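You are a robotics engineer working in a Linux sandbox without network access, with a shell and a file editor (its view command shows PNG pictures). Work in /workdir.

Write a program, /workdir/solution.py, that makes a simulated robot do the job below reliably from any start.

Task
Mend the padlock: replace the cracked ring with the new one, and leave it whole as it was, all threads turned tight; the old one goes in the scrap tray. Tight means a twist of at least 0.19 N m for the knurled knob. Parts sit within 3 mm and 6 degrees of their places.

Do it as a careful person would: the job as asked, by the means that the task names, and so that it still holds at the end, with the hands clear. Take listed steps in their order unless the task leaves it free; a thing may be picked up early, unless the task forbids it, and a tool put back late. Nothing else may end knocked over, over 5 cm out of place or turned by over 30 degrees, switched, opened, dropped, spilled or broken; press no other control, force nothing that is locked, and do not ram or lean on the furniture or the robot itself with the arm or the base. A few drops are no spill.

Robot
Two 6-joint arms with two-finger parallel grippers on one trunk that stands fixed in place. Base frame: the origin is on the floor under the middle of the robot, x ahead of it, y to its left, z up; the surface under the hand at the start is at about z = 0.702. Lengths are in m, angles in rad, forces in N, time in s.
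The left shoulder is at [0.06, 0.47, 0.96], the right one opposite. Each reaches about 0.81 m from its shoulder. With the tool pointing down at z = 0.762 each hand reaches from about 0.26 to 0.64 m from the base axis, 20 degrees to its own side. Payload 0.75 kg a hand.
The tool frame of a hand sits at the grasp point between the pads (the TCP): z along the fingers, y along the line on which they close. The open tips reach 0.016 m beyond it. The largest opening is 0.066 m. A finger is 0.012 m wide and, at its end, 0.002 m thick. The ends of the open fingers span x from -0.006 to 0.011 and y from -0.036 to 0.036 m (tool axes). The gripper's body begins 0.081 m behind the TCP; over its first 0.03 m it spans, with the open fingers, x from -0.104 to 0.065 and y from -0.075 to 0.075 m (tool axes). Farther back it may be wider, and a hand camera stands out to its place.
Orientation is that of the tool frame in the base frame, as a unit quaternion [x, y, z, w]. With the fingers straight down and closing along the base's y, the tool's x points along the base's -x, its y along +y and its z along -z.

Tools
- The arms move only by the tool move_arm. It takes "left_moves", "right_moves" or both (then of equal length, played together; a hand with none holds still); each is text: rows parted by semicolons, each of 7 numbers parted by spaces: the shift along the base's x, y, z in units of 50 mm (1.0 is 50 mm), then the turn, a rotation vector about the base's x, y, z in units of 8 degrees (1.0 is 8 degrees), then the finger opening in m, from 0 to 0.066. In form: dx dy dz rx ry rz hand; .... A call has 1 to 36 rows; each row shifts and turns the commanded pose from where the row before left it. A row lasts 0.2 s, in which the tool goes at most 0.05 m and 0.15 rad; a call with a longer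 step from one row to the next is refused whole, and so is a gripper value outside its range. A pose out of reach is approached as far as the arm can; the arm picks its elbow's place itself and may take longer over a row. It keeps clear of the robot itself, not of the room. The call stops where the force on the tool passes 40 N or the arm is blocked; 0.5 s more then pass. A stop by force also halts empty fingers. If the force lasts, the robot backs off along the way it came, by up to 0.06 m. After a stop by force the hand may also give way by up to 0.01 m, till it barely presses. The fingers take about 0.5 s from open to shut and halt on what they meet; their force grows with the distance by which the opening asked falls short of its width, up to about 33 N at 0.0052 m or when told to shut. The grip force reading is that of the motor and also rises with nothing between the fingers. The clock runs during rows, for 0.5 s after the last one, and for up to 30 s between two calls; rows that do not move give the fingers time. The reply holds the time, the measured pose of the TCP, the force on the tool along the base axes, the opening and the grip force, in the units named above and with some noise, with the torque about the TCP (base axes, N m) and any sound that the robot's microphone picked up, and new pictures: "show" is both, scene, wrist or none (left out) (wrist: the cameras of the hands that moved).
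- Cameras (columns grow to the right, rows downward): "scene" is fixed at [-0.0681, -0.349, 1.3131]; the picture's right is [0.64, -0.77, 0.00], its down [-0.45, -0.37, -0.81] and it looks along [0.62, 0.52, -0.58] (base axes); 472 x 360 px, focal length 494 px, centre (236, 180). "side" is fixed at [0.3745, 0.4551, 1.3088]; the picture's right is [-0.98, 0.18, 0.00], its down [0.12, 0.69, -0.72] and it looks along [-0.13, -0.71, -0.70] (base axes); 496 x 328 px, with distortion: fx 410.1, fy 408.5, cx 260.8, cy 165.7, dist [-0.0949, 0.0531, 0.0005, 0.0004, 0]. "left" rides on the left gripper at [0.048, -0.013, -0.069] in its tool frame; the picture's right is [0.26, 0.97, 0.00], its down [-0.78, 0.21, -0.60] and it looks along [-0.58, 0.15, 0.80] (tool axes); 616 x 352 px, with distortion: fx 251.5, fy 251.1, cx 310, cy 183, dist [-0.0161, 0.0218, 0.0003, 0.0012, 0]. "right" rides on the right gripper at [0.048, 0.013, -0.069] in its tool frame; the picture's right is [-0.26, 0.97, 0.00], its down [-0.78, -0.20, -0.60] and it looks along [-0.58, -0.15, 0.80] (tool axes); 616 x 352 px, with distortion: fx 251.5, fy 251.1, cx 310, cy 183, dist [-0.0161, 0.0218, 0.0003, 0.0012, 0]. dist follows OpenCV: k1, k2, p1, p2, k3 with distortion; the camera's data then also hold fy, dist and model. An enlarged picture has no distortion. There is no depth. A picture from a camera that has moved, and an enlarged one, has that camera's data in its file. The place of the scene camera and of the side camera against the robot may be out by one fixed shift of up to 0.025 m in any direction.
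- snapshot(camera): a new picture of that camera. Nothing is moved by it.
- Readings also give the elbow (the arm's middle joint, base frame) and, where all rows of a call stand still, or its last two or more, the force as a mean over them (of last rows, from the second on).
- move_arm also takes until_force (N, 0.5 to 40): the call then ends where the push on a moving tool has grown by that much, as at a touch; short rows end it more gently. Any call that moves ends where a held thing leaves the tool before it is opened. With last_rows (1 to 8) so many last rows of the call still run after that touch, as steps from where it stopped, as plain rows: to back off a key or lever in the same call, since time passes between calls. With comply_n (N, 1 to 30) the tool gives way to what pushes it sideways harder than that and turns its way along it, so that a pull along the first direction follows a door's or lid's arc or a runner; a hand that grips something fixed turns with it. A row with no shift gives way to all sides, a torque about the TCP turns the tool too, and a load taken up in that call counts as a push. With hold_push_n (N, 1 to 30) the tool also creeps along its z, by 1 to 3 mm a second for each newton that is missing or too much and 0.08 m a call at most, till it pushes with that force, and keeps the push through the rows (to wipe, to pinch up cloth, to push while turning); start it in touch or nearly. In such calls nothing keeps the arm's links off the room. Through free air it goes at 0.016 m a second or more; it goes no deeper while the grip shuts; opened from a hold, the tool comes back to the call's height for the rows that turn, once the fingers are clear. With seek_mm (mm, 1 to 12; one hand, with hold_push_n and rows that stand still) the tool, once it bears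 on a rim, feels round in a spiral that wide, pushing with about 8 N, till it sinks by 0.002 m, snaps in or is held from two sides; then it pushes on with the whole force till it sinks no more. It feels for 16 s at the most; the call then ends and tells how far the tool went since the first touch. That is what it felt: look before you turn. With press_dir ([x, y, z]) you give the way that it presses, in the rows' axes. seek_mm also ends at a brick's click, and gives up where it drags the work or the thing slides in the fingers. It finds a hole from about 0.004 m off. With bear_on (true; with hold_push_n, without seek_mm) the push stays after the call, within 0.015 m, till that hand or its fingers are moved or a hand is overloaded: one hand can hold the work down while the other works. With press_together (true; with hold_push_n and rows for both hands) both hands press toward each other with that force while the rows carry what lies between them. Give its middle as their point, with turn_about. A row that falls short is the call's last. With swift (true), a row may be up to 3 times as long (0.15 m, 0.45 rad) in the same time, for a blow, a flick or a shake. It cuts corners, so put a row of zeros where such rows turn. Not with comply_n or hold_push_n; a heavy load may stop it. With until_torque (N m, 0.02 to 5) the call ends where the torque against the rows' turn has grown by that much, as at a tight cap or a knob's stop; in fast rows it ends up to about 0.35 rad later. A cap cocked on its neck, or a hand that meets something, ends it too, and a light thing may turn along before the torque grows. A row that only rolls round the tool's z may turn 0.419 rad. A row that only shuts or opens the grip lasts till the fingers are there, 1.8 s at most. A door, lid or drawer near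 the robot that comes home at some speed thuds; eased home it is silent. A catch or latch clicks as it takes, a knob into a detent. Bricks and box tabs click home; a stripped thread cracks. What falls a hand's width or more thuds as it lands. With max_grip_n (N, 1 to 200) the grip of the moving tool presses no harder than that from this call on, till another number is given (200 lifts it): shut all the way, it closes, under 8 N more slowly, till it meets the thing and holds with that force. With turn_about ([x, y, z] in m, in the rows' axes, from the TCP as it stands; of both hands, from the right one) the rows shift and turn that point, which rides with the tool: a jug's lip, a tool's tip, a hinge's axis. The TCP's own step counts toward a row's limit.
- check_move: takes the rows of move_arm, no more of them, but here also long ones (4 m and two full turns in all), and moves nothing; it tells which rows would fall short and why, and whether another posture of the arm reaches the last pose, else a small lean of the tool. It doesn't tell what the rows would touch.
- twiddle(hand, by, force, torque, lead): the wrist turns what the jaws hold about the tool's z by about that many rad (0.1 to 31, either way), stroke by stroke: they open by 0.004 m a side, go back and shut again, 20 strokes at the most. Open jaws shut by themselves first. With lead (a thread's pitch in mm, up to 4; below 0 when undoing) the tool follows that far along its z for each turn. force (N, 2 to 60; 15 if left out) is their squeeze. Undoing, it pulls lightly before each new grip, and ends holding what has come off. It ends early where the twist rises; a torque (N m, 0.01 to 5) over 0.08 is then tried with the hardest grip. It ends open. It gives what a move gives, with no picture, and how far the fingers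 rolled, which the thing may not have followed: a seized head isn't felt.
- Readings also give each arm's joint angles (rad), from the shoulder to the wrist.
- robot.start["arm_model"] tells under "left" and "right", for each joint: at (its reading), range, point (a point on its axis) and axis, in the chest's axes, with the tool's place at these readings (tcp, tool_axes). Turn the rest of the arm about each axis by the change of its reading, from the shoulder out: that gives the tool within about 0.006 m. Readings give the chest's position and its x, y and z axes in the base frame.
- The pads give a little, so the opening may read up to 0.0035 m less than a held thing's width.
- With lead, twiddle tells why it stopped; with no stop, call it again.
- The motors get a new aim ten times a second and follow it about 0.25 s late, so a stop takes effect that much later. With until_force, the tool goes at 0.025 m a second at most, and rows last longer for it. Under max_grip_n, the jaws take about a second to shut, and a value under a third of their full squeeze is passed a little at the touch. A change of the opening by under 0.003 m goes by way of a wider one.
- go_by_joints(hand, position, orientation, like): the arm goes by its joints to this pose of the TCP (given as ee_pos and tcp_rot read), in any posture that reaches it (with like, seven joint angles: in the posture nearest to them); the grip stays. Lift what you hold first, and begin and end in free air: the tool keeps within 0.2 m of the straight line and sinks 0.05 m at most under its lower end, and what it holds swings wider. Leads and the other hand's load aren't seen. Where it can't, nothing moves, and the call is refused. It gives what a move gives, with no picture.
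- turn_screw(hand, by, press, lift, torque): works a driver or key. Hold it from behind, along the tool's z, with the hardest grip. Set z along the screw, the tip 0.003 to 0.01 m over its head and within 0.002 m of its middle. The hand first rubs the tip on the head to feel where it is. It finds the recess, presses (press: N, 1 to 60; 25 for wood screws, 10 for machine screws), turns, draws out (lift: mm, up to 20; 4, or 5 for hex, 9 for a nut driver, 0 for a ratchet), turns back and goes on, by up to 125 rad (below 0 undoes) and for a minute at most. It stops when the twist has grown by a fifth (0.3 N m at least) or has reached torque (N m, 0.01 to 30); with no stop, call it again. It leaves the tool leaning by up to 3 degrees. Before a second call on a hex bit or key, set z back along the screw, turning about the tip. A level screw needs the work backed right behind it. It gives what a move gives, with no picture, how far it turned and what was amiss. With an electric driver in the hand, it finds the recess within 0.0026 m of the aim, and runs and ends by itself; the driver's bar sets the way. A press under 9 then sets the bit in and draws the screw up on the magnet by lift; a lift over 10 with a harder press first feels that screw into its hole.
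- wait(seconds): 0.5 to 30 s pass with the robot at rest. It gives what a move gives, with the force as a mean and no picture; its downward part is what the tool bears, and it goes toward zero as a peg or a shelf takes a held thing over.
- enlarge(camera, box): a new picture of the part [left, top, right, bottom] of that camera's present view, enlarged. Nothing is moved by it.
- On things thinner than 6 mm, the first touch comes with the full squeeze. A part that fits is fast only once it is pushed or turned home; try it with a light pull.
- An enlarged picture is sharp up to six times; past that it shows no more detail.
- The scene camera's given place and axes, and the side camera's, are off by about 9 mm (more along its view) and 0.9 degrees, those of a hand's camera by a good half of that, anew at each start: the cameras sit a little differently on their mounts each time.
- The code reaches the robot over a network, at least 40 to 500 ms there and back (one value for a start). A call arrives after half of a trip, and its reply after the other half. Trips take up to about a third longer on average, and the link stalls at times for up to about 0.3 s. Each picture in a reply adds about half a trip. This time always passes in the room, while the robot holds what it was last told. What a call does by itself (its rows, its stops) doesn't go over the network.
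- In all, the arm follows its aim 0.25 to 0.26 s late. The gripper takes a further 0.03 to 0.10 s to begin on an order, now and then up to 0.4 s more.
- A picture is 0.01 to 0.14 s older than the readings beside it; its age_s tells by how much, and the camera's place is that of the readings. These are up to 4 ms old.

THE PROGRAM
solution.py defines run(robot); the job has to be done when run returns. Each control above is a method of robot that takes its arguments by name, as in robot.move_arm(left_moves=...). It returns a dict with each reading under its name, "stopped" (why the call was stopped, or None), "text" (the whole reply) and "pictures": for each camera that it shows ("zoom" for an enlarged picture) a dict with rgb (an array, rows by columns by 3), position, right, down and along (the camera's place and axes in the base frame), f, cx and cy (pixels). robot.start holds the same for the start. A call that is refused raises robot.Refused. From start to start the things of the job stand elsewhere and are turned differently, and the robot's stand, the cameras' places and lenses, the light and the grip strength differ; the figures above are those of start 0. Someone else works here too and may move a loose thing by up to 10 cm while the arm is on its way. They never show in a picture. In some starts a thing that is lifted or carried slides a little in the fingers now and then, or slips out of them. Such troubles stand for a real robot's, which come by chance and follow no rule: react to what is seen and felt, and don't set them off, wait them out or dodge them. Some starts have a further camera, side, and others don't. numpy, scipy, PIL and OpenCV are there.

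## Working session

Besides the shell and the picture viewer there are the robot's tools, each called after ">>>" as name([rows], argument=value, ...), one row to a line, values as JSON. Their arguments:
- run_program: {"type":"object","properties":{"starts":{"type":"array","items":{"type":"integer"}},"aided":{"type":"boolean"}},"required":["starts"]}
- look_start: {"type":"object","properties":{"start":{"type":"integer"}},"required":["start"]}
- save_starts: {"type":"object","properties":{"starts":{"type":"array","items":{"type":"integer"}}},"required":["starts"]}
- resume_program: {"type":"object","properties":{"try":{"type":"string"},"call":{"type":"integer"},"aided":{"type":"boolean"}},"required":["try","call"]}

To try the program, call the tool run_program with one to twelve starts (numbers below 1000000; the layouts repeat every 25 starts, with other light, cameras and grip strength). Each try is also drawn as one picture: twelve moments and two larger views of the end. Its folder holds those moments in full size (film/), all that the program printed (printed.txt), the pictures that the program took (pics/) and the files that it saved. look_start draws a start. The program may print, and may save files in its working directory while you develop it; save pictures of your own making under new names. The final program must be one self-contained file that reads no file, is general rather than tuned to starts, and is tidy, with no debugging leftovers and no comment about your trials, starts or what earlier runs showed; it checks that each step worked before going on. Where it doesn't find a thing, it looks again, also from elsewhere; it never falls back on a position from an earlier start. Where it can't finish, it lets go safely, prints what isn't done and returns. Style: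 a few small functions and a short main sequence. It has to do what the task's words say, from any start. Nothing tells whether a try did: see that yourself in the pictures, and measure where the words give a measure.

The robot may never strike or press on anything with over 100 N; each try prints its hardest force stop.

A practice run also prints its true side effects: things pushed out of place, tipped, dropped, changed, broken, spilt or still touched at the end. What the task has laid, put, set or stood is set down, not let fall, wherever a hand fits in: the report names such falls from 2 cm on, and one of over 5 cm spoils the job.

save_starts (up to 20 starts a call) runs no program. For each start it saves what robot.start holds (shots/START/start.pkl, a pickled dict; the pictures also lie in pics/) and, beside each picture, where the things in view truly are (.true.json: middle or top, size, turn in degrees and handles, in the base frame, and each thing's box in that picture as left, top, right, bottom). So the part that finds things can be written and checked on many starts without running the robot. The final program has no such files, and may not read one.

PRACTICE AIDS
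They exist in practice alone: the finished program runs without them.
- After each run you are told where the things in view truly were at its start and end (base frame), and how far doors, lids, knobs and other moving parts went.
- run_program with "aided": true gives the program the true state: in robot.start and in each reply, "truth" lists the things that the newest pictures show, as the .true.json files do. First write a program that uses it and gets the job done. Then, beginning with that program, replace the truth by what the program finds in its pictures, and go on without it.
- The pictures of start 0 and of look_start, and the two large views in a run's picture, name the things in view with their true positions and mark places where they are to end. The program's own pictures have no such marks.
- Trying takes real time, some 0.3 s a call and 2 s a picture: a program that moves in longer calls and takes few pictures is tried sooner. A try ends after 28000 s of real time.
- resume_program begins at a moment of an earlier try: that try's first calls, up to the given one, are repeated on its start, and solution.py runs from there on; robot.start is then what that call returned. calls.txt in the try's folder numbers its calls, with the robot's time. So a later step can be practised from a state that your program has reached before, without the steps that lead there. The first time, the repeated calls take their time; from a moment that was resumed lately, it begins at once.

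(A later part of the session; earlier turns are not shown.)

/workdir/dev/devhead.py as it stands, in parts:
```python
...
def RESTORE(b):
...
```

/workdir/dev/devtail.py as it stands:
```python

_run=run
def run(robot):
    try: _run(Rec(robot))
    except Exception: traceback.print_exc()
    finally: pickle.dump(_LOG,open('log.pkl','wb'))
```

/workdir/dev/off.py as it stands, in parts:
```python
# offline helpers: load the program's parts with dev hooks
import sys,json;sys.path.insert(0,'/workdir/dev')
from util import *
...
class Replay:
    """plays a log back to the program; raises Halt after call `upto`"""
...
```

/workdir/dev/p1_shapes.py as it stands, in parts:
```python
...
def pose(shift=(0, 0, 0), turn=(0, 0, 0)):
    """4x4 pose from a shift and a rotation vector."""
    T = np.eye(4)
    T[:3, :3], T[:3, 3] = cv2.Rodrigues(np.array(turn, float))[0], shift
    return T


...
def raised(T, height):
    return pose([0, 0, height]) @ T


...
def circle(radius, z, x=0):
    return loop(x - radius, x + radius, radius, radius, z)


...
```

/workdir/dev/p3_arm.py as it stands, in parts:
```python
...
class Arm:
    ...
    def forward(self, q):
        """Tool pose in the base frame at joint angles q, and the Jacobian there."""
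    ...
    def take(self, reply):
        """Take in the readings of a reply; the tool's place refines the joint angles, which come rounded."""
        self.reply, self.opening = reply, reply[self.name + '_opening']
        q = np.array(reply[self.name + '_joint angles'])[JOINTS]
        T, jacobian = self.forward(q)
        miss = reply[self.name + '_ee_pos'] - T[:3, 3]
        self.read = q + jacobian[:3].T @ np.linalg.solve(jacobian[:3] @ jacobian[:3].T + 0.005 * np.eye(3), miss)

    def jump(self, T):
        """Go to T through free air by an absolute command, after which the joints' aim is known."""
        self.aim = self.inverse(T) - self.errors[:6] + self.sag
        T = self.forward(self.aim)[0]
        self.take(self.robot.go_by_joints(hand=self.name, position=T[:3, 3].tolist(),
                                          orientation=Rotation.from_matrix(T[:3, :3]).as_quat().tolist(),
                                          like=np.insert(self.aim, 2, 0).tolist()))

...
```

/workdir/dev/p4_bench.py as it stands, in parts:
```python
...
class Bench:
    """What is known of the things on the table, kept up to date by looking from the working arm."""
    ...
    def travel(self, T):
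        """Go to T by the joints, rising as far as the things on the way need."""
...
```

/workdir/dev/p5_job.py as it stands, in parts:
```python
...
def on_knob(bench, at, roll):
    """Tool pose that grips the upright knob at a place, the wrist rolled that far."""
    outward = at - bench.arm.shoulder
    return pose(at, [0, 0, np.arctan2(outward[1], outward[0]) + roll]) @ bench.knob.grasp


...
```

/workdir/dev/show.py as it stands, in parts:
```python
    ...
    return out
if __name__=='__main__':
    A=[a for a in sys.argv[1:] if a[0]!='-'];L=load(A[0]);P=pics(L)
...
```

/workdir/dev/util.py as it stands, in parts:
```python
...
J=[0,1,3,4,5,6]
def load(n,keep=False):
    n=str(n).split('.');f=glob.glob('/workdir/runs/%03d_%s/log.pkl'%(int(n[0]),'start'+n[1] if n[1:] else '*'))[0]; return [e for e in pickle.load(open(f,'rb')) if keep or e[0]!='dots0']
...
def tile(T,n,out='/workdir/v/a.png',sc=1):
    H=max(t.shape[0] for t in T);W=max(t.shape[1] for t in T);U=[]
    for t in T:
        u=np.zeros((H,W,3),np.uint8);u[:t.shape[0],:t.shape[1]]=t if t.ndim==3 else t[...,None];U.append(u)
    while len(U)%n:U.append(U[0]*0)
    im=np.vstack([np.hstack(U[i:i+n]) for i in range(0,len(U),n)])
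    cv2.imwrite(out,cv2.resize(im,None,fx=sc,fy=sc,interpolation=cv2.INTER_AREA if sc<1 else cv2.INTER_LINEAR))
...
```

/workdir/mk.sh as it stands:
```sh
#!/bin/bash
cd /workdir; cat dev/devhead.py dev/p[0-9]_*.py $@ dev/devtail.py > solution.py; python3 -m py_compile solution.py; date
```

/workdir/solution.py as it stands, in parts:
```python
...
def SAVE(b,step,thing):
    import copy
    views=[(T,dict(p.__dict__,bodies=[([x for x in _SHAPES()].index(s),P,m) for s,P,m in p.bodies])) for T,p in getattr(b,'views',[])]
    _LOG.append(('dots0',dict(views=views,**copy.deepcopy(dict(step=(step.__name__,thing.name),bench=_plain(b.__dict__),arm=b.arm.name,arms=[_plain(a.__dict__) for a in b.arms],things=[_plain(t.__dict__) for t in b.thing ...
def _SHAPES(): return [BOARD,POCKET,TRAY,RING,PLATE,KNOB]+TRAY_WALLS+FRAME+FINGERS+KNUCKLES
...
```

View /workdir/v/a.png

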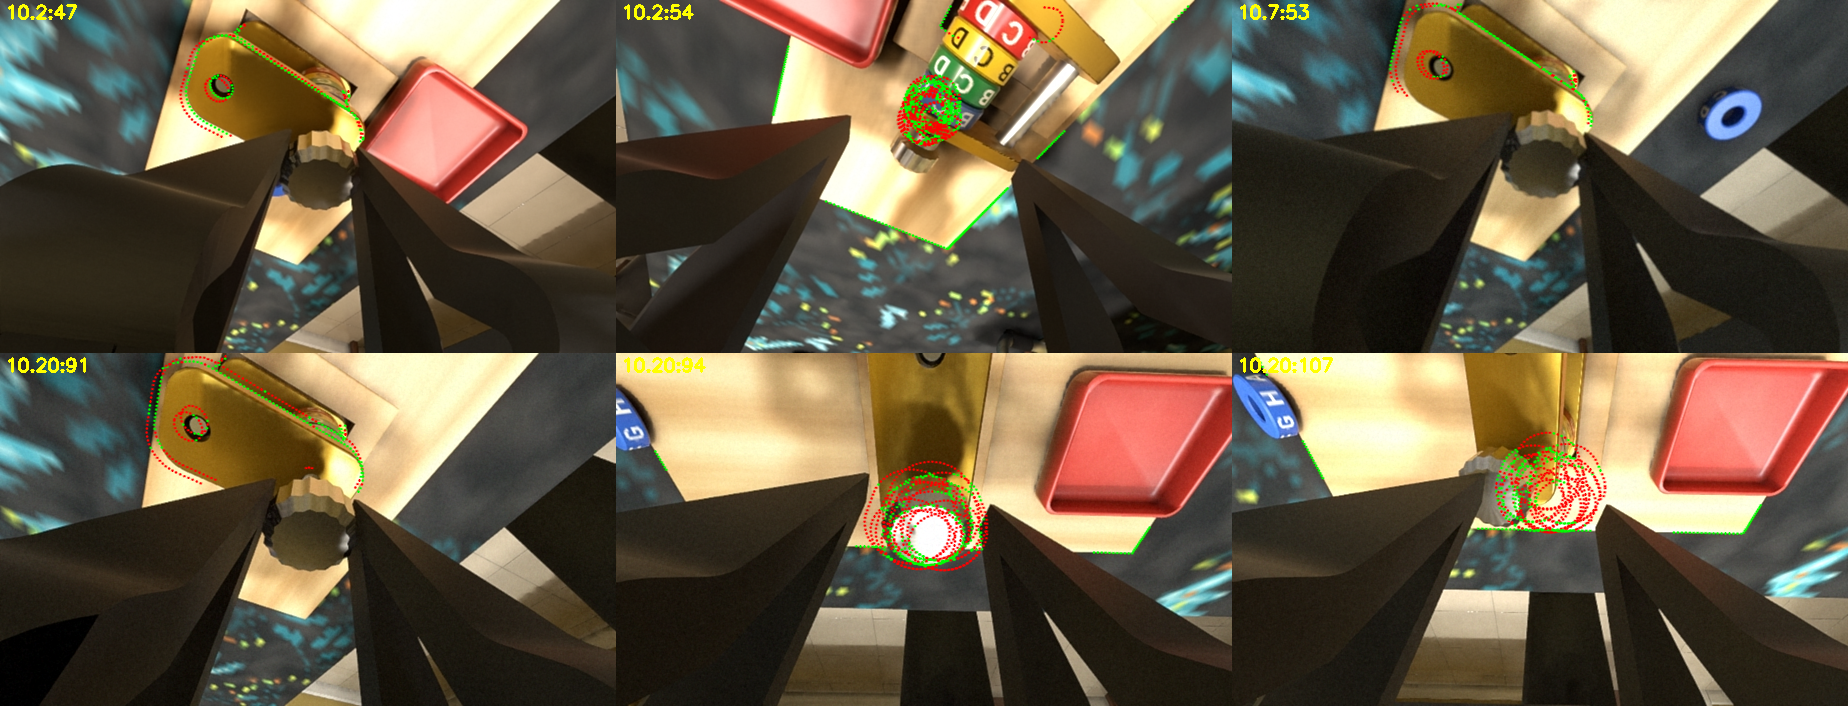

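```bash
cd /workdir && cat > dev/rp.py <<'E'
# replay a run with its own code; returns namespace and a table of (call, aim, read, sag, reply)
import sys;sys.path.insert(0,'/workdir/dev')
from util import *
from off import Replay,Halt
def replay(name,upto=None):
    n,s=name.split('.');src=open('/workdir/runs/%03d_start%s/solution.py'%(int(n),s)).read()
    G={'__name__':'x'};exec(src,G);L=load(name);R=Replay(L,upto);R.resumed=False;rows=[]
    G['print']=lambda *a:0
    send=G['Arm'].send;jump=G['Arm'].jump;init=G['Bench'].__init__
    def s2(a,aims,**k):
        a0,r0=a.aim.copy(),a.read.copy()
        try: send(a,aims,**k)
        finally: rows.append(dict(c=R.c,aim0=a0,read0=r0,aims=np.array(aims),read=a.read.copy(),sag=a.sag.copy(),reply=a.reply,tool=a.tool,grip=a.grip,arm=a))
    def i2(b,r): init(b,r);G['B']=b
    G['Arm'].send=s2;G['Bench'].__init__=i2
    try: G['_run'](R)
    except (Halt,G['Trouble']): pass
    return G,rows
if __name__=='__main__':
    G,rows=replay(sys.argv[1],int(sys.argv[3]))
    np.set_printoptions(precision=0,formatter={'float':lambda v:'%4.0f'%v})
    for r in rows:
        if r['c']>=int(sys.argv[2]): print(r['c'],'n',len(r['aims']),'daim',(r['aims'][-1]-r['aim0'])[:5]*1e3,'dq',(r['read']-r['read0'])[:5]*1e3,'lag',(r['aims'][-1]-r['read'])[:5]*1e3,'F',r['reply'][r['arm'].name+'_force'])
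E
python dev/rp.py 10.20 9 66
```

```text
10 n 2 daim [ -11   10   28    5  -27] dq [  -2    9   14    2  -28] lag [  -7    3  -25    4   12] F [0.4, -0.6, 1.1]
11 n 3 daim [   2   23   21   -1  -46] dq [  -0   34   -2   -0  -32] lag [  -4   -8   -3    3   -2] F [0.6, 0.5, 1.9]
12 n 2 daim [   0    0    0   -8   20] dq [   0    4    5   -4   12] lag [  -4  -12   -8   -1    7] F [0.1, -1.4, 0.1]
13 n 2 daim [   0  -32   11    9  -21] dq [  -2   -1    9    4  -10] lag [  -2  -43   -6    4   -3] F [4.5, -3.7, -1.7]
14 n 2 daim [   1   -8    3   -1   -0] dq [  -1  -13    6    3   -4] lag [  -0  -38   -8   -0    1] F [4.2, -4.7, -1.4]
15 n 14 daim [   0    0    0    0    0] dq [   2  -11   18   -1   -9] lag [  -2  -27  -26    1   10] F [1.2, -1.7, -0.1]
16 n 14 daim [   0    0    0    0    0] dq [  -0   -0   -9   -0    7] lag [  -2  -27  -17    1    3] F [1.1, -1.0, -0.6]
18 n 2 daim [   2   22  -16   -1    4] dq [  -0    5  -14   -0    7] lag [   0   -9  -19    0    1] F [-3.9, 2.9, 1.3]
19 n 2 daim [   1    2   25   -1   -6] dq [  -0   -0   17   -2  -12] lag [   1   -8  -12    2    6] F [0.8, 0.0, 0.0]
20 n 14 daim [   0    0    0    0    0] dq [   1    1   -6   -0    4] lag [   1   -9   -6    2    2] F [-1.2, 2.2, 2.5]
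21 n 14 daim [   0    0    0    0    0] dq [  -5    3    8    2   -1] lag [   5  -13  -14   -0    2] F [-3.5, 3.2, 0.5]
23 n 2 daim [   4  -27  -22   -1    7] dq [   5    0  -39   -2   21] lag [   4  -40    3    1  -12] F [-0.3, 0.7, -1.9]
24 n 2 daim [  -2   -3   39    1   -8] dq [   0   -7   46    0  -11] lag [   2  -37   -4    1   -8] F [-0.5, -0.2, -0.5]
25 n 2 daim [  -1    6  -29    0   -1] dq [   1   -0  -24    0   -9] lag [   1  -31   -9    1    1] F [3.4, -2.4, -0.9]
26 n 2 daim [  -1    4   26    0    6] dq [  -0   -1   35   -0   -7] lag [  -0  -26  -19    1   14] F [3.6, -5.2, 0.9]
27 n 2 daim [  -1   17  -36    0    1] dq [   1    5  -43   -2   18] lag [  -1  -14  -12    3   -3] F [-4.7, 3.8, -0.2]
28 n 2 daim [  -1  -28   30    2   -7] dq [  -0   -7   35    4  -19] lag [  -2  -35  -17    2    9] F [5.5, -5.2, -0.6]
29 n 2 daim [  -0   28  -31   -2    7] dq [  -0    1  -26    1   14] lag [  -2   -7  -22   -1    2] F [-3.2, 5.0, -0.7]
30 n 2 daim [   0    2   25   -4   -6] dq [  -0    2   26   -1  -14] lag [  -1   -7  -23   -4   10] F [1.1, -1.2, -0.5]
31 n 1 daim [   0    0    0    0    0] dq [   0    3   -8   -4   14] lag [  -2  -10  -15   -0   -4] F [-3.4, 3.7, 0.6]
32 n 6 daim [   1  -65 -106    0  136] dq [   0  -45  -86    2  117] lag [  -1  -31  -35   -2   15] F [-0.2, 0.3, -1.4]
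34 n 3 daim [  -1   29   45    3  -55] dq [   0   14   53    2  -68] lag [  -1   -6  -25    3   14] F [1.5, -1.5, 0.8]
36 n 2 daim [   0   10   -2   -0  -16] dq [  -0   14   -7   -0   -4] lag [  -1  -10  -19    3    2] F [-2.8, 2.9, 0.1]
37 n 4 daim [   0   19   34   -1  -47] dq [  -0   11   34   -0  -52] lag [  -0   -3  -20    2    8] F [-2.0, 1.7, 0.4]
38 n 2 daim [   0    4   -4    0    7] dq [  -0    5    0    3    5] lag [   0   -4  -24   -0   10] F [-2.5, 2.1, 0.5]
39 n 14 daim [   0    0    0    0    0] dq [  -1    6  -13   -1   12] lag [   1  -10  -11    1   -2] F [-2.9, 3.5, 5.8]
40 n 14 daim [   0    0    0    0    0] dq [  -0    6    1   -0    0] lag [   1  -17  -12    1   -2] F [-1.5, 2.4, -0.1]
42 n 2 daim [   1  -28    5   -2   -5] dq [  -0    0  -10   -2    6] lag [   2  -45    4    1  -13] F [-0.2, 0.1, -2.2]
43 n 2 daim [   0    0    0    8   22] dq [   1  -10   19    5    3] lag [   2  -35  -16    4    6] F [0.5, 0.1, -1.2]
44 n 2 daim [   0    0    0   -8  -22] dq [  -0   -0  -18   -5   -3] lag [   2  -34    2    1  -14] F [-1.9, 1.2, 0.3]
45 n 2 daim [   0   -8   14   -0   -2] dq [  -0   -2   19   -0  -15] lag [   2  -41   -3    1   -1] F [4.9, -3.8, -1.6]
46 n 14 daim [   0    0    0    0    0] dq [   0   -2   -0   -1   -0] lag [   2  -39   -3    1   -0] F [2.4, -1.9, -0.7]
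47 n 14 daim [   0    0    0    0    0] dq [   0   -5   -5    0   10] lag [   2  -35    2    1  -10] F [-1.0, 0.8, -0.6]
49 n 2 daim [  -1   23    2    0    2] dq [  -0   -0    8   -2   -8] lag [   1  -12   -5    4   -0] F [0.2, -0.7, 1.3]
50 n 2 daim [  -0    2   -4    2    1] dq [   0    0    2    2   -3] lag [   1  -10  -11    4    4] F [1.4, -0.8, 0.1]
51 n 14 daim [   0    0    0    0    0] dq [  -1    1   -5    2    7] lag [   2  -12   -6    2   -4] F [-1.1, 1.0, 2.1]
52 n 14 daim [   0    0    0    0    0] dq [   0    7   -0    0    2] lag [   2  -19   -5    2   -6] F [-2.5, 3.0, -0.9]
54 n 2 daim [   0  -27    7   -2   -3] dq [   0    0   -3   -4    1] lag [   2  -46    4    4   -9] F [3.9, -3.6, -1.8]
55 n 2 daim [  -0   -5    5    2   -1] dq [  -0   -6    6    5   -2] lag [   2  -45    4    1   -9] F [6.1, -4.6, -0.3]
56 n 14 daim [   0    0    0    0    0] dq [  -0  -10   15   -1  -13] lag [   3  -35  -11    2    4] F [1.3, -1.4, -0.2]
57 n 14 daim [   0    0    0    0    0] dq [   1   -2   -6    1    9] lag [   2  -33   -5    1   -5] F [1.4, -1.3, -0.4]
59 n 2 daim [   0   21  -17   -6    6] dq [   0    0   -1   -7   -1] lag [   2  -12  -21    1    2] F [-3.6, 3.3, -0.4]
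60 n 2 daim [  -0    3   -2    6    5] dq [  -0    5  -13    2   11] lag [   2  -14  -11    6   -4] F [-4.6, 3.3, 0.0]
61 n 2 daim [   0   -5   25    0   -7] dq [  -1    0   10    5   -1] lag [   2  -19    5    1  -10] F [-1.3, 2.4, 0.4]
62 n 2 daim [   0    0    0    4   -4] dq [   0    2   -1    0    1] lag [   2  -21    6    5  -15] F [-2.0, 1.5, 0.6]
63 n 2 daim [   0    0    0    0   -5] dq [   0    5  -10    0    1] lag [   2  -26   16    5  -21] F [-2.1, 1.9, 1.1]
64 n 2 daim [   0  -21   -1  -10    9] dq [  -0   -3   13   -1  -10] lag [   2  -44    2   -4   -3] F [4.3, -5.0, -0.9]
65 n 2 daim [   0   -2  -22    1    1] dq [   0   -1  -22   -3   10] lag [   2  -46    2   -1  -12] F [1.8, -0.2, -0.8]
66 n 2 daim [   0   -2   31    1   -2] dq [  -0   -2   27    1   -6] lag [   2  -46    6    0   -8] F [5.1, -3.4, -0.2]
66 n 1 daim [   0    0    0    0    0] dq [   0    0    0    0    0] lag [   2  -46    6    0   -8] F [5.1, -3.4, -0.2]
```

```bash
cd /workdir && cat > dev/x2.py <<'E'
def run(robot):
    b=Bench(robot);RESTORE(b);a=b.arm
    b.travel(raised(on_knob(b,b.knob.pose[:3,3],0),0.05));a.jump(a.tool)
    np.set_printoptions(formatter={'float':lambda v:'%5.1f'%v})
    a0=a.aim.copy()
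    def show(t): print(t,'aim',(a.aim-a0)[[1,2,4]]*1e3,'q',(a.read-a0)[[1,2,4]]*1e3,a.reply['time'])
    def go(q):
        a.aim=q;T=a.forward(q)[0]
        a.take(robot.go_by_joints(hand=a.name,position=T[:3,3].tolist(),orientation=Rotation.from_matrix(T[:3,:3]).as_quat().tolist(),like=np.insert(q,2,0).tolist()))
    print(a0);show('start')
    for i in range(3): a.send([a.aim]);show('zero')
    for name,f in(('rows',lambda q:a.send([q])),('joints',go)):
        for s in [1]*5+[-1]*5: f(a.aim+[0,0,0,0,.006*s,0]);show(name+' j5')
        for s in [1]*5+[-1]*5: f(a.aim+np.array([0,-.005,.01,0,-.005,0])*s);show(name+' null')
        for s in (1,-1):
            f(a.aim+np.array([0,0,.03,0,0,0])*s);show(name+' j3')
            a.take(robot.wait(seconds=1));show(' wait')
            f(a.aim);show(' zero')
E
./mk.sh dev/x2.py; echo "010_start20 7" > dev/resume.txt
```

```text
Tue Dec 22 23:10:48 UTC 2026
```

>>> resume_program(try="010_start20", call=7, aided=true)

```text
start 20: the program ran to its end; ended at 67 s after 57 calls; force stops 0; side effects: none; picture: runs/011_start20/film.png
truly, at the start (base frame, m): letter ring middle [0.475, 0.05, 0.73], turned -90.0 degrees; letter ring middle [0.475, 0.05, 0.742], turned -90.0 degrees; letter ring middle [0.475, 0.05, 0.754], turned -90.0 degrees; new ring middle [0.482, 0.226, 0.715], turned -139.0 degrees; end plate middle [0.494, 0.05, 0.777], turned -90.0 degrees; knurled knob middle [0.475, 0.05, 0.792], turned -90.0 degrees; cracked ring middle [0.475, 0.05, 0.766], turned -90.0 degrees; scrap top [0.475, -0.065, 0.716], turned -90.0 degrees; padlock frame middle [0.494, 0.05, 0.751], turned -90.0 degrees; mending board middle [0.475, 0.05, 0.711], turned -90.0 degrees; scrap tray middle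 [0.475, -0.065, 0.723], turned -90.0 degrees
truly, at the end (base frame, m): letter ring middle [0.475, 0.05, 0.73], turned -90.0 degrees; letter ring middle [0.475, 0.05, 0.742], turned -90.0 degrees; letter ring middle [0.475, 0.05, 0.754], turned -90.0 degrees; new ring middle [0.482, 0.226, 0.715], turned -139.0 degrees; end plate middle [0.494, 0.05, 0.777], turned -90.0 degrees; knurled knob middle [0.475, 0.05, 0.792], turned -90.0 degrees; cracked ring middle [0.475, 0.05, 0.766], turned -90.0 degrees; scrap top [0.475, -0.065, 0.716], turned -90.0 degrees; padlock frame middle [0.494, 0.05, 0.751], turned -90.0 degrees; mending board middle [0.475, 0.05, 0.711], turned -90.0 degrees; scrap tray middle [0.475, -0.065, 0.723], turned -90.0 degrees; striped rag middle [0.87, 0.17, 0.956], its own corners [[0.837, 0.352, 0.942], [0.798, 0.044, 0.942], [0.966, 0.057, 0.942], [0.984, 0.244, 0.942]], 60% lying open; large screwdriver middle [0.841, -0.085, 0.955], turned 96.0 degrees
.0  -0.3] 30.0
rows null aim [-10.0  20.0 -10.0] q [ 22.7  12.8  -0.8] 30.8
rows null aim [-15.0  30.0 -15.0] q [ 22.2  25.2  -8.9] 31.6
rows null aim [-20.0  40.0 -20.0] q [ 21.8  42.2 -18.0] 32.4
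rows null aim [-25.0  50.0 -25.0] q [ 21.7  42.2 -17.9] 33.2
rows null aim [-20.0  40.0 -20.0] q [ 21.4  42.3 -17.5] 34.1
rows null aim [-15.0  30.0 -15.0] q [ 20.5  44.2 -18.4] 34.9
rows null aim [-10.0  20.0 -10.0] q [ 20.6  35.7  -9.8] 35.7
rows null aim [ -5.0  10.0  -5.0] q [ 20.2  35.4  -9.9] 36.5
rows null aim [  0.0   0.0   0.0] q [ 20.3  10.9   3.7] 37.3
rows j3 aim [  0.0  30.0   0.0] q [ 20.7  52.9 -12.6] 38.1
 wait aim [  0.0  30.0   0.0] q [ 20.4  56.6 -14.9] 39.7
 zero aim [  0.0  30.0   0.0] q [ 19.8  57.7 -15.6] 40.5
rows j3 aim [  0.0   0.0   0.0] q [ 19.7  32.1  -6.7] 41.3
 wait aim [  0.0   0.0   0.0] q [ 19.5  23.8  -4.9] 42.9
 zero aim [  0.0   0.0   0.0] q [ 19.4  23.7  -5.0] 43.8
joints j5 aim [  0.0   0.0   6.0] q [ 19.2  23.7  -4.9] 44.6
joints j5 aim [  0.0   0.0  12.0] q [ 19.9  12.7  11.7] 45.4
joints j5 aim [  0.0   0.0  18.0] q [ 20.3  10.9  18.6] 46.2
joints j5 aim [  0.0   0.0  24.0] q [ 20.1  20.1  12.0] 47.0
joints j5 aim [  0.0   0.0  30.0] q [ 19.8  17.1  27.0] 47.8
joints j5 aim [  0.0   0.0  24.0] q [ 19.5   6.0  31.3] 48.6
joints j5 aim [  0.0   0.0  18.0] q [ 19.8   9.6  20.6] 49.5
joints j5 aim [  0.0   0.0  12.0] q [ 19.7   4.9  20.5] 50.3
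joints j5 aim [  0.0   0.0   6.0] q [ 20.0  17.8  -2.3] 51.1
joints j5 aim [  0.0   0.0   0.0] q [ 20.0  18.1  -6.9] 51.9
joints null aim [ -5.0  10.0  -5.0] q [ 20.1  17.6  -5.6] 52.7
joints null aim [-10.0  20.0 -10.0] q [ 20.3  23.5  -9.9] 53.6
joints null aim [-15.0  30.0 -15.0] q [ 19.5  31.5 -12.3] 54.4
joints null aim [-20.0  40.0 -20.0] q [ 19.1  32.2 -12.5] 55.2
joints null aim [-25.0  50.0 -25.0] q [ 17.9  52.3 -22.5] 56.0
joints null aim [-20.0  40.0 -20.0] q [ 17.0  53.5 -23.1] 56.8
joints null aim [-15.0  30.0 -15.0] q [ 16.8  49.8 -17.9] 57.6
joints null aim [-10.0  20.0 -10.0] q [ 17.1  35.5 -11.4] 58.5
joints null aim [ -5.0  10.0  -5.0] q [ 17.2  34.2 -10.6] 59.3
joints null aim [  0.0   0.0   0.0] q [ 16.9  18.3  -3.2] 60.1
joints j3 aim [  0.0  30.0   0.0] q [ 17.9  21.6   6.5] 60.9
 wait aim [  0.0  30.0   0.0] q [ 18.6  21.9   6.5] 62.5
 zero aim [  0.0  30.0   0.0] q [ 18.8  21.8   6.2] 63.3
joints j3 aim [  0.0   0.0   0.0] q [ 18.6   8.9   4.8] 64.2
 wait aim [  0.0   0.0   0.0] q [ 19.0  11.4  -3.1] 65.8
 zero aim [  0.0   0.0   0.0] q [ 19.1  11.6  -3.0] 66.6
```

```bash
cd /workdir && head -17 runs/011_start20/printed.txt; python - <<'E'
import pickle,numpy as np
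L=pickle.load(open('/workdir/runs/011_start20/log.pkl','rb'))
m=L[0][2]['arm_model']['left']
for k,v in m.items(): print(k,v)
for n,k,r in L[1:]:
    if 'time' in r and 20<r['time']<30: print(r['left_joint angles'],r['left_force'],r['left_wrist_torque'])
E
```

```text
[  0.8   1.1   0.5  -0.0   1.6  -0.0]
start aim [  0.0   0.0   0.0] q [ 21.6   9.3   3.3] 18.7
zero aim [  0.0   0.0   0.0] q [ 21.5   9.3   3.4] 19.5
zero aim [  0.0   0.0   0.0] q [ 21.5   9.3   3.4] 20.3
zero aim [  0.0   0.0   0.0] q [ 21.4   9.0   3.0] 21.1
rows j5 aim [  0.0   0.0   6.0] q [ 21.5  14.5  -2.3] 21.9
rows j5 aim [  0.0   0.0  12.0] q [ 21.2  15.5   9.5] 22.7
rows j5 aim [  0.0   0.0  18.0] q [ 21.6  12.8  21.0] 23.6
rows j5 aim [  0.0   0.0  24.0] q [ 21.8   5.6  20.6] 24.4
rows j5 aim [  0.0   0.0  30.0] q [ 21.2   5.3  27.6] 25.2
rows j5 aim [  0.0   0.0  24.0] q [ 22.7   0.5  29.4] 26.0
rows j5 aim [  0.0   0.0  18.0] q [ 22.8   3.3  25.2] 26.8
rows j5 aim [  0.0   0.0  12.0] q [ 23.0   1.0  23.1] 27.6
rows j5 aim [  0.0   0.0   6.0] q [ 22.8   5.7   8.7] 28.4
rows j5 aim [  0.0   0.0   0.0] q [ 22.7  12.8  -0.1] 29.2
rows null aim [ -5.0  10.0  -5.0] q [ 22.6  13.0  -0.3] 30.0
rows null aim [-10.0  20.0 -10.0] q [ 22.7  12.8  -0.8] 30.8
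at [0.74089, 0.28763, 0.0, 1.53589, -0.00017, 1.33989, 0.73583]
range [[-3.05433, 3.05433], [-1.81514, 1.22173], [0.0, 0.0], [0.03491, 3.10669], [-3.05433, 3.05433], [-1.8326, 2.19911], [-3.05433, 3.05433]]
point [[0.06, 0.47, -0.0481], [0.06, 0.47, 0.0], [0.06, 0.47, 0.0], [0.1649, 0.374, 0.2708], [0.3078, 0.2433, 0.2208], [0.3792, 0.1779, 0.1958], [0.3776, 0.1795, 0.091]]
axis [[0.0, 0.0, -1.0], [0.675, 0.7378, 0.0], [0.0, 0.0, 0.0], [0.675, 0.7378, 0.0], [-0.7144, 0.6536, 0.2501], [0.675, 0.7378, 0.0001], [0.016, -0.0148, 0.9998]]
slides [False, False, False, False, False, False, False]
tcp [0.3761, 0.1809, -0.0039]
tool_axes [[-0.9999, 0.0042, 0.0152], [0.0045, 0.9999, 0.0147], [-0.0152, 0.0148, -0.9998]]
[0.796, 1.079, 0.0, 0.489, -0.014, 1.573, -0.019] [-2.0, 2.0, -0.7] [0.02, -0.04, -0.01]
[0.796, 1.079, 0.0, 0.489, -0.014, 1.573, -0.019] [-1.8, 1.3, 0.1] [0.01, -0.04, -0.02]
[0.796, 1.079, 0.0, 0.494, -0.014, 1.567, -0.019] [1.9, -3.7, 0.4] [0.05, 0.01, 0.0]
[0.796, 1.079, 0.0, 0.496, -0.014, 1.58, -0.019] [-2.4, 2.2, -0.5] [0.02, -0.05, 0.01]
[0.796, 1.079, 0.0, 0.492, -0.014, 1.59, -0.019] [-2.8, 2.4, -0.3] [-0.02, 0.0, 0.01]
[0.796, 1.079, 0.0, 0.485, -0.014, 1.59, -0.019] [2.9, -1.0, 0.1] [0.02, -0.02, 0.01]
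[0.796, 1.079, 0.0, 0.485, -0.012, 1.597, -0.019] [2.6, -2.4, 1.3] [0.04, 0.01, 0.01]
[0.796, 1.08, 0.0, 0.48, -0.01, 1.599, -0.019] [1.4, -1.5, -0.5] [0.04, -0.01, -0.01]
[0.796, 1.08, 0.0, 0.483, -0.012, 1.595, -0.019] [-3.5, 3.8, -0.4] [-0.02, -0.05, -0.02]
[0.796, 1.08, 0.0, 0.48, -0.012, 1.592, -0.019] [-3.6, 4.0, -0.3] [-0.02, -0.04, -0.01]
[0.796, 1.08, 0.0, 0.485, -0.012, 1.578, -0.019] [2.8, -2.6, 0.0] [0.02, 0.04, 0.02]
[0.796, 1.08, 0.0, 0.492, -0.012, 1.569, -0.019] [2.3, -1.9, 0.1] [0.04, 0.03, -0.01]
```

```bash
cd /workdir && cat > dev/x3.py <<'E'
def run(robot):
    b=Bench(robot);RESTORE(b);a=b.arm
    b.travel(raised(on_knob(b,b.knob.pose[:3,3],0),0.05));a.jump(a.tool)
    np.set_printoptions(formatter={'float':lambda v:'%5.1f'%v})
    a0=a.aim.copy();f=open('out.txt','w')
    def show(t):
        F=a.reply.get('left_mean force',a.reply['left_force']);print(t,'q',(a.read-a0)*1e3,'Fr %.1f Ft %.1f Fz %.1f'%((F[0]-F[1])*.707,(F[0]+F[1])*.707,F[2]),file=f)
    def mv(t): a.take(robot.move_arm(left_moves=t));show(t[:40])
    show('start')
    for i in range(10): mv('0 0 %.5f 0 0 0 .066'%(.00002*(-1)**i))
    for i in range(10): mv('0 0 %.5f 0 0 0 .066'%(.002*(-1)**i))
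    for i in range(10): mv('0 0 %.5f 0 0 0 .066'%(.01*(-1)**i))
    for i in range(10): mv('0 0 %.5f 0 0 0 .066'%(.03*(-1)**i))
    for i in range(10): mv('0 0 0 0 0 %.5f .066'%(.01*(-1)**i))
    for i in range(10): mv('0 0 0 0 0 %.5f .066'%(.2*(-1)**i))
    for i in range(10): mv('0 0 .03 0 0 0 .066; 0 0 -.03 0 0 0 .066')
    f.close()
E
./mk.sh dev/x3.py
```

```text
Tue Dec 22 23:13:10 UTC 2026
```

>>> resume_program(try="010_start20", call=7, aided=true)

```text
start 20: the program ran to its end; ended at 78 s after 72 calls; force stops 0; side effects: none; picture: runs/012_start20/film.png
truly, at the start (base frame, m): letter ring middle [0.475, 0.05, 0.73], turned -90.0 degrees; letter ring middle [0.475, 0.05, 0.742], turned -90.0 degrees; letter ring middle [0.475, 0.05, 0.754], turned -90.0 degrees; new ring middle [0.482, 0.226, 0.715], turned -139.0 degrees; end plate middle [0.494, 0.05, 0.777], turned -90.0 degrees; knurled knob middle [0.475, 0.05, 0.792], turned -90.0 degrees; cracked ring middle [0.475, 0.05, 0.766], turned -90.0 degrees; scrap top [0.475, -0.065, 0.716], turned -90.0 degrees; padlock frame middle [0.494, 0.05, 0.751], turned -90.0 degrees; mending board middle [0.475, 0.05, 0.711], turned -90.0 degrees; scrap tray middle [0.475, -0.065, 0.723], turned -90.0 degrees
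truly, at the end (base frame, m): letter ring middle [0.475, 0.05, 0.73], turned -90.0 degrees; letter ring middle [0.475, 0.05, 0.742], turned -90.0 degrees; letter ring middle [0.475, 0.05, 0.754], turned -90.0 degrees; new ring middle [0.482, 0.226, 0.715], turned -139.0 degrees; end plate middle [0.494, 0.05, 0.777], turned -90.0 degrees; knurled knob middle [0.475, 0.05, 0.792], turned -90.0 degrees; cracked ring middle [0.475, 0.05, 0.766], turned -90.0 degrees; scrap top [0.475, -0.065, 0.716], turned -90.0 degrees; padlock frame middle [0.494, 0.05, 0.751], turned -90.0 degrees; mending board middle [0.475, 0.05, 0.711], turned -90.0 degrees; scrap tray middle [0.475, -0.065, 0.723], turned -90.0 degrees; striped rag middle [0.87, 0.17, 0.956], its own corners [[0.837, 0.352, 0.942], [0.798, 0.044, 0.942], [0.966, 0.057, 0.942], [0.984, 0.244, 0.942]], 60% lying open; large screwdriver middle [0.841, -0.085, 0.955], turned 96.0 degrees
```

```bash
cd /workdir && cut -c1-110 runs/012_start20/out.txt | sed 's/0 0 0//; s/.066//g; s/  */ /g'
```

```text
start q [ 0.2 22.1 6.1 -0.6 1.7 0.4] Fr 2.3 Ft 0.1 Fz 0.3
.00002 0 0 0 q [ 0.3 21.8 13.0 -0.5 -5.4 0.4] Fr 3.4 Ft 0.3 Fz 0.1
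0 0 -0.00002 q [ 0.4 21.8 13.1 -0.5 -5.1 0.4] Fr 3.7 Ft -0.1 Fz 0.0
.00002 0 0 0 q [ 0.4 21.9 13.1 -0.5 -5.2 0.4] Fr 3.7 Ft -0.2 Fz 0.3
0 0 -0.00002 q [ 0.3 21.3 14.4 -0.5 -5.7 0.4] Fr 3.3 Ft -0.1 Fz -0.2
.00002 0 0 0 q [ 0.3 21.3 14.4 -0.5 -5.7 0.4] Fr 3.2 Ft -0.1 Fz 0.2
0 0 -0.00002 q [ 0.4 21.4 14.5 -0.5 -5.6 0.4] Fr 2.9 Ft -0.1 Fz -0.1
.00002 0 0 0 q [ 0.3 21.3 14.7 -0.5 -5.4 0.4] Fr 2.9 Ft -0.2 Fz 0.1
0 0 -0.00002 q [ 0.3 21.3 14.7 -0.5 -5.4 0.4] Fr 2.8 Ft -0.4 Fz 0.1
.00002 0 0 0 q [ 0.3 21.3 14.7 -0.5 -5.4 0.4] Fr 2.7 Ft 0.0 Fz -0.1
0 0 -0.00002 q [ 0.3 21.3 14.7 -0.5 -5.4 0.4] Fr 2.7 Ft -0.3 Fz -0.1
.00200 0 0 0 q [ 0.4 20.8 16.0 -0.5 -6.0 0.4] Fr 1.6 Ft 0.2 Fz 0.1
0 0 -0.0020 0 q [ 0.3 20.7 16.1 -0.5 -5.8 0.4] Fr 2.3 Ft -0.8 Fz 0.7
.00200 0 0 0 q [ 0.3 20.7 16.1 -0.5 -5.8 0.4] Fr 1.5 Ft -0.1 Fz 0.7
0 0 -0.0020 0 q [ 0.3 20.7 16.1 -0.5 -5.8 0.4] Fr 2.4 Ft -0.8 Fz 0.8
.00200 0 0 0 q [ 0.3 20.7 16.1 -0.5 -5.8 0.4] Fr 2.2 Ft -0.6 Fz -0.3
0 0 -0.0020 0 q [ 0.3 20.4 16.7 -0.5 -6.1 0.4] Fr 2.3 Ft -0.1 Fz 0.6
.00200 0 0 0 q [ 0.3 20.4 16.7 -0.5 -6.1 0.4] Fr 1.4 Ft 0.3 Fz -0.2
0 0 -0.0020 0 q [ 0.3 20.4 16.7 -0.5 -6.1 0.4] Fr 2.0 Ft 0.0 Fz 0.6
.00200 0 0 0 q [ 0.3 20.4 16.7 -0.5 -6.1 0.4] Fr 1.1 Ft -0.1 Fz 0.1
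0 0 -0.0020 0 q [ 0.2 20.4 16.8 -0.6 -5.9 0.4] Fr 2.4 Ft -0.7 Fz 0.1
.01000 0 0 0 q [ 0.5 20.3 27.2 -0.4 -10.4 0.4] Fr 4.8 Ft -0.3 Fz 0.3
0 0 -0.0100 0 q [ 0.2 20.4 23.0 -0.6 -7.1 0.4] Fr -2.6 Ft -0.1 Fz -0.1
.01000 0 0 0 q [ 0.2 20.7 21.6 -0.6 -6.5 0.4] Fr -3.4 Ft 0.3 Fz -1.0
0 0 -0.0100 0 q [ 0.2 20.5 21.5 -0.6 -6.4 0.4] Fr -2.3 Ft -0.1 Fz 0.1
.01000 0 0 0 q [ 0.2 20.4 23.1 -0.6 -10.0 0.4] Fr 4.8 Ft -0.6 Fz 0.7
0 0 -0.0100 0 q [ 0.2 20.4 23.1 -0.6 -10.0 0.4] Fr 1.6 Ft -0.1 Fz 0.4
.01000 0 0 0 q [ 0.2 20.2 23.1 -0.6 -9.9 0.4] Fr 0.8 Ft 0.1 Fz -0.2
0 0 -0.0100 0 q [ 0.2 20.2 23.1 -0.6 -9.9 0.4] Fr 2.2 Ft 0.4 Fz 0.3
.01000 0 0 0 q [ 0.2 20.1 23.1 -0.6 -9.8 0.4] Fr 0.8 Ft 1.0 Fz 0.0
0 0 -0.0100 0 q [ 0.2 20.1 23.1 -0.6 -9.8 0.4] Fr 2.0 Ft 0.0 Fz 0.5
.03000 0 0 0 q [ 0.2 19.9 23.0 -0.6 -6.8 0.4] Fr -1.5 Ft -0.9 Fz 0.0
0 0 -0.0300 0 q [ 0.3 19.0 28.5 -0.5 -12.4 0.4] Fr 5.3 Ft -1.1 Fz -0.4
.03000 0 0 0 q [ 0.3 19.1 28.1 -0.5 -9.1 0.4] Fr -0.6 Ft 0.1 Fz -0.1
0 0 -0.0300 0 q [ 0.3 19.2 26.8 -0.5 -8.5 0.4] Fr -3.6 Ft -0.5 Fz -0.9
.03000 0 0 0 q [ 0.4 18.9 20.1 -0.5 -1.9 0.4] Fr -3.1 Ft 0.0 Fz -0.4
0 0 -0.0300 0 q [ 0.2 18.9 24.7 -0.6 -11.5 0.4] Fr 4.5 Ft -1.2 Fz 0.1
.03000 0 0 0 q [ 0.3 18.9 17.6 -0.5 -2.6 0.4] Fr 1.3 Ft 0.5 Fz -0.4
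0 0 -0.0300 0 q [ 0.4 18.7 18.2 -0.5 -5.6 0.4] Fr 2.2 Ft 0.1 Fz -0.1
.03000 0 0 0 q [ 0.3 18.4 19.8 -0.5 -6.0 0.4] Fr 4.2 Ft 0.0 Fz -0.4
0 0 -0.0300 0 q [ 0.4 18.2 20.2 -0.5 -5.3 0.4] Fr -1.8 Ft 0.1 Fz -0.5
 0 0 0.01000 q [ 0.3 18.1 20.0 -0.5 -5.4 0.4] Fr -1.1 Ft 0.2 Fz -0.5
 0 0 -0.01000 q [ 0.3 18.7 18.9 -0.5 -4.7 0.4] Fr -2.1 Ft 0.4 Fz -1.2
 0 0 0.01000 q [ 0.3 18.5 18.9 -0.5 -4.6 0.4] Fr -2.1 Ft 0.1 Fz 0.2
 0 0 -0.01000 q [ 0.3 18.6 18.6 -0.5 -5.0 0.4] Fr -1.6 Ft 0.2 Fz 0.3
 0 0 0.01000 q [ 0.3 18.5 18.6 -0.5 -4.9 0.4] Fr -1.8 Ft -0.1 Fz -0.5
 0 0 -0.01000 q [ 0.3 18.5 18.6 -0.5 -4.9 0.4] Fr -1.6 Ft 0.0 Fz -1.0
 0 0 0.01000 q [ 0.3 18.5 18.6 -0.5 -4.9 0.4] Fr -1.6 Ft -0.4 Fz -0.3
 0 0 -0.01000 q [ 0.3 18.5 18.6 -0.5 -4.9 0.4] Fr -0.9 Ft 0.5 Fz -0.1
 0 0 0.01000 q [ 0.2 18.4 18.4 -0.6 -5.1 0.4] Fr -0.8 Ft 0.9 Fz 0.1
 0 0 -0.01000 q [ 0.3 18.5 18.1 -0.5 -3.7 0.4] Fr -3.0 Ft 0.0 Fz -0.9
 0 0 0.20000 q [ 0.3 18.3 18.5 -0.5 -6.9 19.4] Fr 2.9 Ft 0.4 Fz 0.5
 0 0 -0.20000 q [ 0.7 18.5 15.1 -0.4 1.4 9.4] Fr -3.5 Ft -0.2 Fz -0.3
 0 0 0.20000 q [ 0.4 18.6 22.3 -0.5 -10.5 16.4] Fr 3.5 Ft -0.1 Fz -0.2
 0 0 -0.20000 q [ 0.3 18.4 25.0 -0.5 -12.7 3.4] Fr 4.8 Ft 0.0 Fz -0.5
 0 0 0.20000 q [ 0.1 18.2 29.1 -0.6 -10.4 21.4] Fr -1.3 Ft 0.1 Fz -0.7
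 0 0 -0.20000 q [ 0.5 18.4 16.4 -0.5 -2.5 9.4] Fr -5.1 Ft -0.4 Fz -0.5
 0 0 0.20000 q [ 0.4 18.5 18.2 -0.5 -8.4 19.4] Fr 3.3 Ft -0.7 Fz 0.6
 0 0 -0.20000 q [ -0.2 20.1 0.7 1.3 6.0 7.4] Fr -3.0 Ft -0.4 Fz -0.6
 0 0 0.20000 q [ 0.1 19.5 2.5 1.4 1.3 16.4] Fr 1.1 Ft -0.1 Fz 1.0
 0 0 -0.20000 q [ -0.1 20.2 16.5 -0.7 -2.2 3.4] Fr -2.8 Ft -0.4 Fz -0.3
0 0 .03 ; 0 0 -.03 0 0 0 q [ -0.0 20.4 4.5 -0.6 4.1 3.4] Fr -5.2 Ft 0.6 Fz -0.1
0 0 .03 ; 0 0 -.03 0 0 0 q [ -0.1 20.7 3.9 -0.0 2.9 3.4] Fr 1.4 Ft -0.3 Fz 0.4
0 0 .03 ; 0 0 -.03 0 0 0 q [ -0.1 20.4 4.4 -0.0 3.9 3.4] Fr -2.3 Ft 0.0 Fz -0.1
0 0 .03 ; 0 0 -.03 0 0 0 q [ -0.1 20.5 4.1 -0.0 3.4 3.4] Fr 0.4 Ft 0.4 Fz -0.4
0 0 .03 ; 0 0 -.03 0 0 0 q [ -0.7 20.0 3.0 -0.2 6.6 3.4] Fr -1.8 Ft -0.6 Fz 1.0
0 0 .03 ; 0 0 -.03 0 0 0 q [ -0.1 20.6 3.7 0.0 0.7 3.4] Fr 2.1 Ft -0.9 Fz 0.2
0 0 .03 ; 0 0 -.03 0 0 0 q [ 0.1 20.3 -1.4 0.1 4.8 3.4] Fr 1.1 Ft 0.1 Fz 0.9
0 0 .03 ; 0 0 -.03 0 0 0 q [ -0.5 20.5 0.5 -0.1 2.5 2.4] Fr 2.1 Ft 0.8 Fz 0.7
0 0 .03 ; 0 0 -.03 0 0 0 q [ -0.3 20.6 4.7 -0.0 0.2 2.4] Fr 2.7 Ft 0.3 Fz -0.4
0 0 .03 ; 0 0 -.03 0 0 0 q [ -0.1 21.0 10.2 -0.0 -3.3 2.4] Fr 3.0 Ft -0.1 Fz 0.2
```

```bash
cd /workdir && cat > dev/c2.py <<'E'
import sys;sys.path.insert(0,'/workdir/dev')
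from rp import *
import matplotlib;matplotlib.use('Agg');import matplotlib.pyplot as plt
names=sys.argv[1:];fig,ax=plt.subplots(len(names),5,figsize=(19,3.6*len(names)),squeeze=False)
for i,n in enumerate(names):
    G,rows=replay(n);rows=[r for r in rows if r['grip']>0 and abs(r['aims'][-1]-r['aim0'])[:5].max()>1e-4]
    dq=np.array([r['read']-r['read0'] for r in rows])*1e3;lag=np.array([r['aims'][-1]-r['read'] for r in rows])*1e3;q3=[r['read'][2] for r in rows]
    for j in range(5):
        ax[i,j].scatter(dq[:,j],lag[:,j],c=q3,vmin=.3,vmax=1.8,cmap='jet',s=14);ax[i,j].set_xscale('symlog',linthresh=5);ax[i,j].set_title('%s j%d'%(n,J[j]));ax[i,j].grid()
plt.tight_layout();plt.savefig('v/a.png',dpi=90)
E
python dev/c2.py 10.3 10.20 8.2 2>&1 | tail -3
```

```text
    import matplotlib;matplotlib.use('Agg');import matplotlib.pyplot as plt
    ^^^^^^^^^^^^^^^^^
ModuleNotFoundError: No module named 'matplotlib'
```

View /workdir/v/a.png

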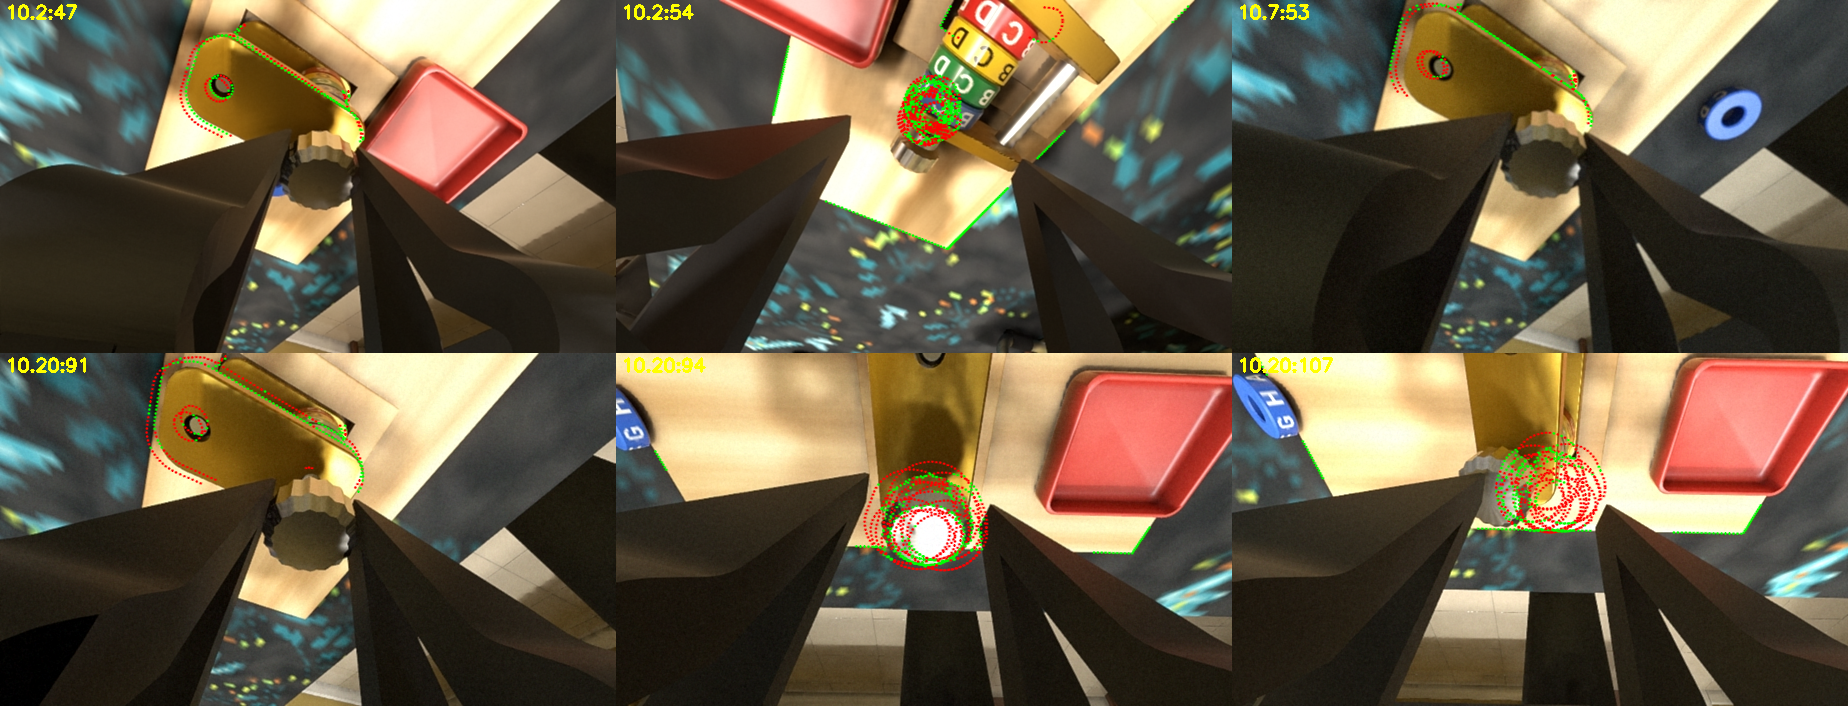

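```bash
cd /workdir && cat >> dev/util.py <<'E'
def scatter(x,y,c=None,title='',xr=None,yr=None,W=370,H=300):
    im=np.full((H,W,3),255,np.uint8);x=np.array(x,float);y=np.array(y,float)
    xr=xr or (x.min()-1e-9,x.max());yr=yr or (y.min()-1e-9,y.max())
    X=lambda v:int(30+(v-xr[0])/(xr[1]-xr[0])*(W-40));Y=lambda v:int(H-20-(v-yr[0])/(yr[1]-yr[0])*(H-40))
    for r,ax in((xr,0),(yr,1)):
        st=10**np.floor(np.log10((r[1]-r[0])/2));st*=5 if (r[1]-r[0])/st>16 else 2 if (r[1]-r[0])/st>8 else 1
        for v in np.arange(np.ceil(r[0]/st)*st,r[1]+1e-9,st):
            if ax: cv2.line(im,(30,Y(v)),(W-10,Y(v)),(210,)*3);cv2.putText(im,'%.3g'%v,(0,Y(v)+4),0,.38,(0,0,0))
            else: cv2.line(im,(X(v),20),(X(v),H-20),(210,)*3);cv2.putText(im,'%.3g'%v,(X(v)-8,H-5),0,.38,(0,0,0))
    col=cv2.applyColorMap((np.clip(np.zeros(len(x)) if c is None else c,0,1)*255).astype(np.uint8)[:,None],cv2.COLORMAP_JET)[:,0]
    for a,b,k in zip(x,y,col): cv2.circle(im,(X(a),Y(b)),3,k.tolist(),-1)
    cv2.putText(im,title,(40,14),0,.5,(0,0,0));return im
E
cat > dev/c2.py <<'E'
import sys;sys.path.insert(0,'/workdir/dev')
from rp import *
T=[];D={}
for n in sys.argv[1:]:
    G,rows=replay(n);D[n]=[{k:v for k,v in r.items() if k not in('arm',)} for r in rows];rows=[r for r in rows if r['grip']>0 and abs(r['aims'][-1]-r['aim0'])[:5].max()>1e-4]
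    dq=np.array([r['aims'][-1]-r['aim0'] for r in rows])*1e3;lag=np.array([r['aims'][-1]-r['read'] for r in rows])*1e3;q3=np.array([r['read'][2] for r in rows])
    T+=[scatter(np.arcsinh(dq[:,j]/10),lag[:,j],(q3-.3)/1.5,'%s j%d lag vs asinh(daim/10)'%(n,J[j]),(-5,5),(-50,25)) for j in range(5)]
tile(T,5);pickle.dump(D,open('/tmp/rows.pkl','wb'))
E
python dev/c2.py 10.3 10.20 8.2 2>&1 | tail -3
```

```text
(no output)
```

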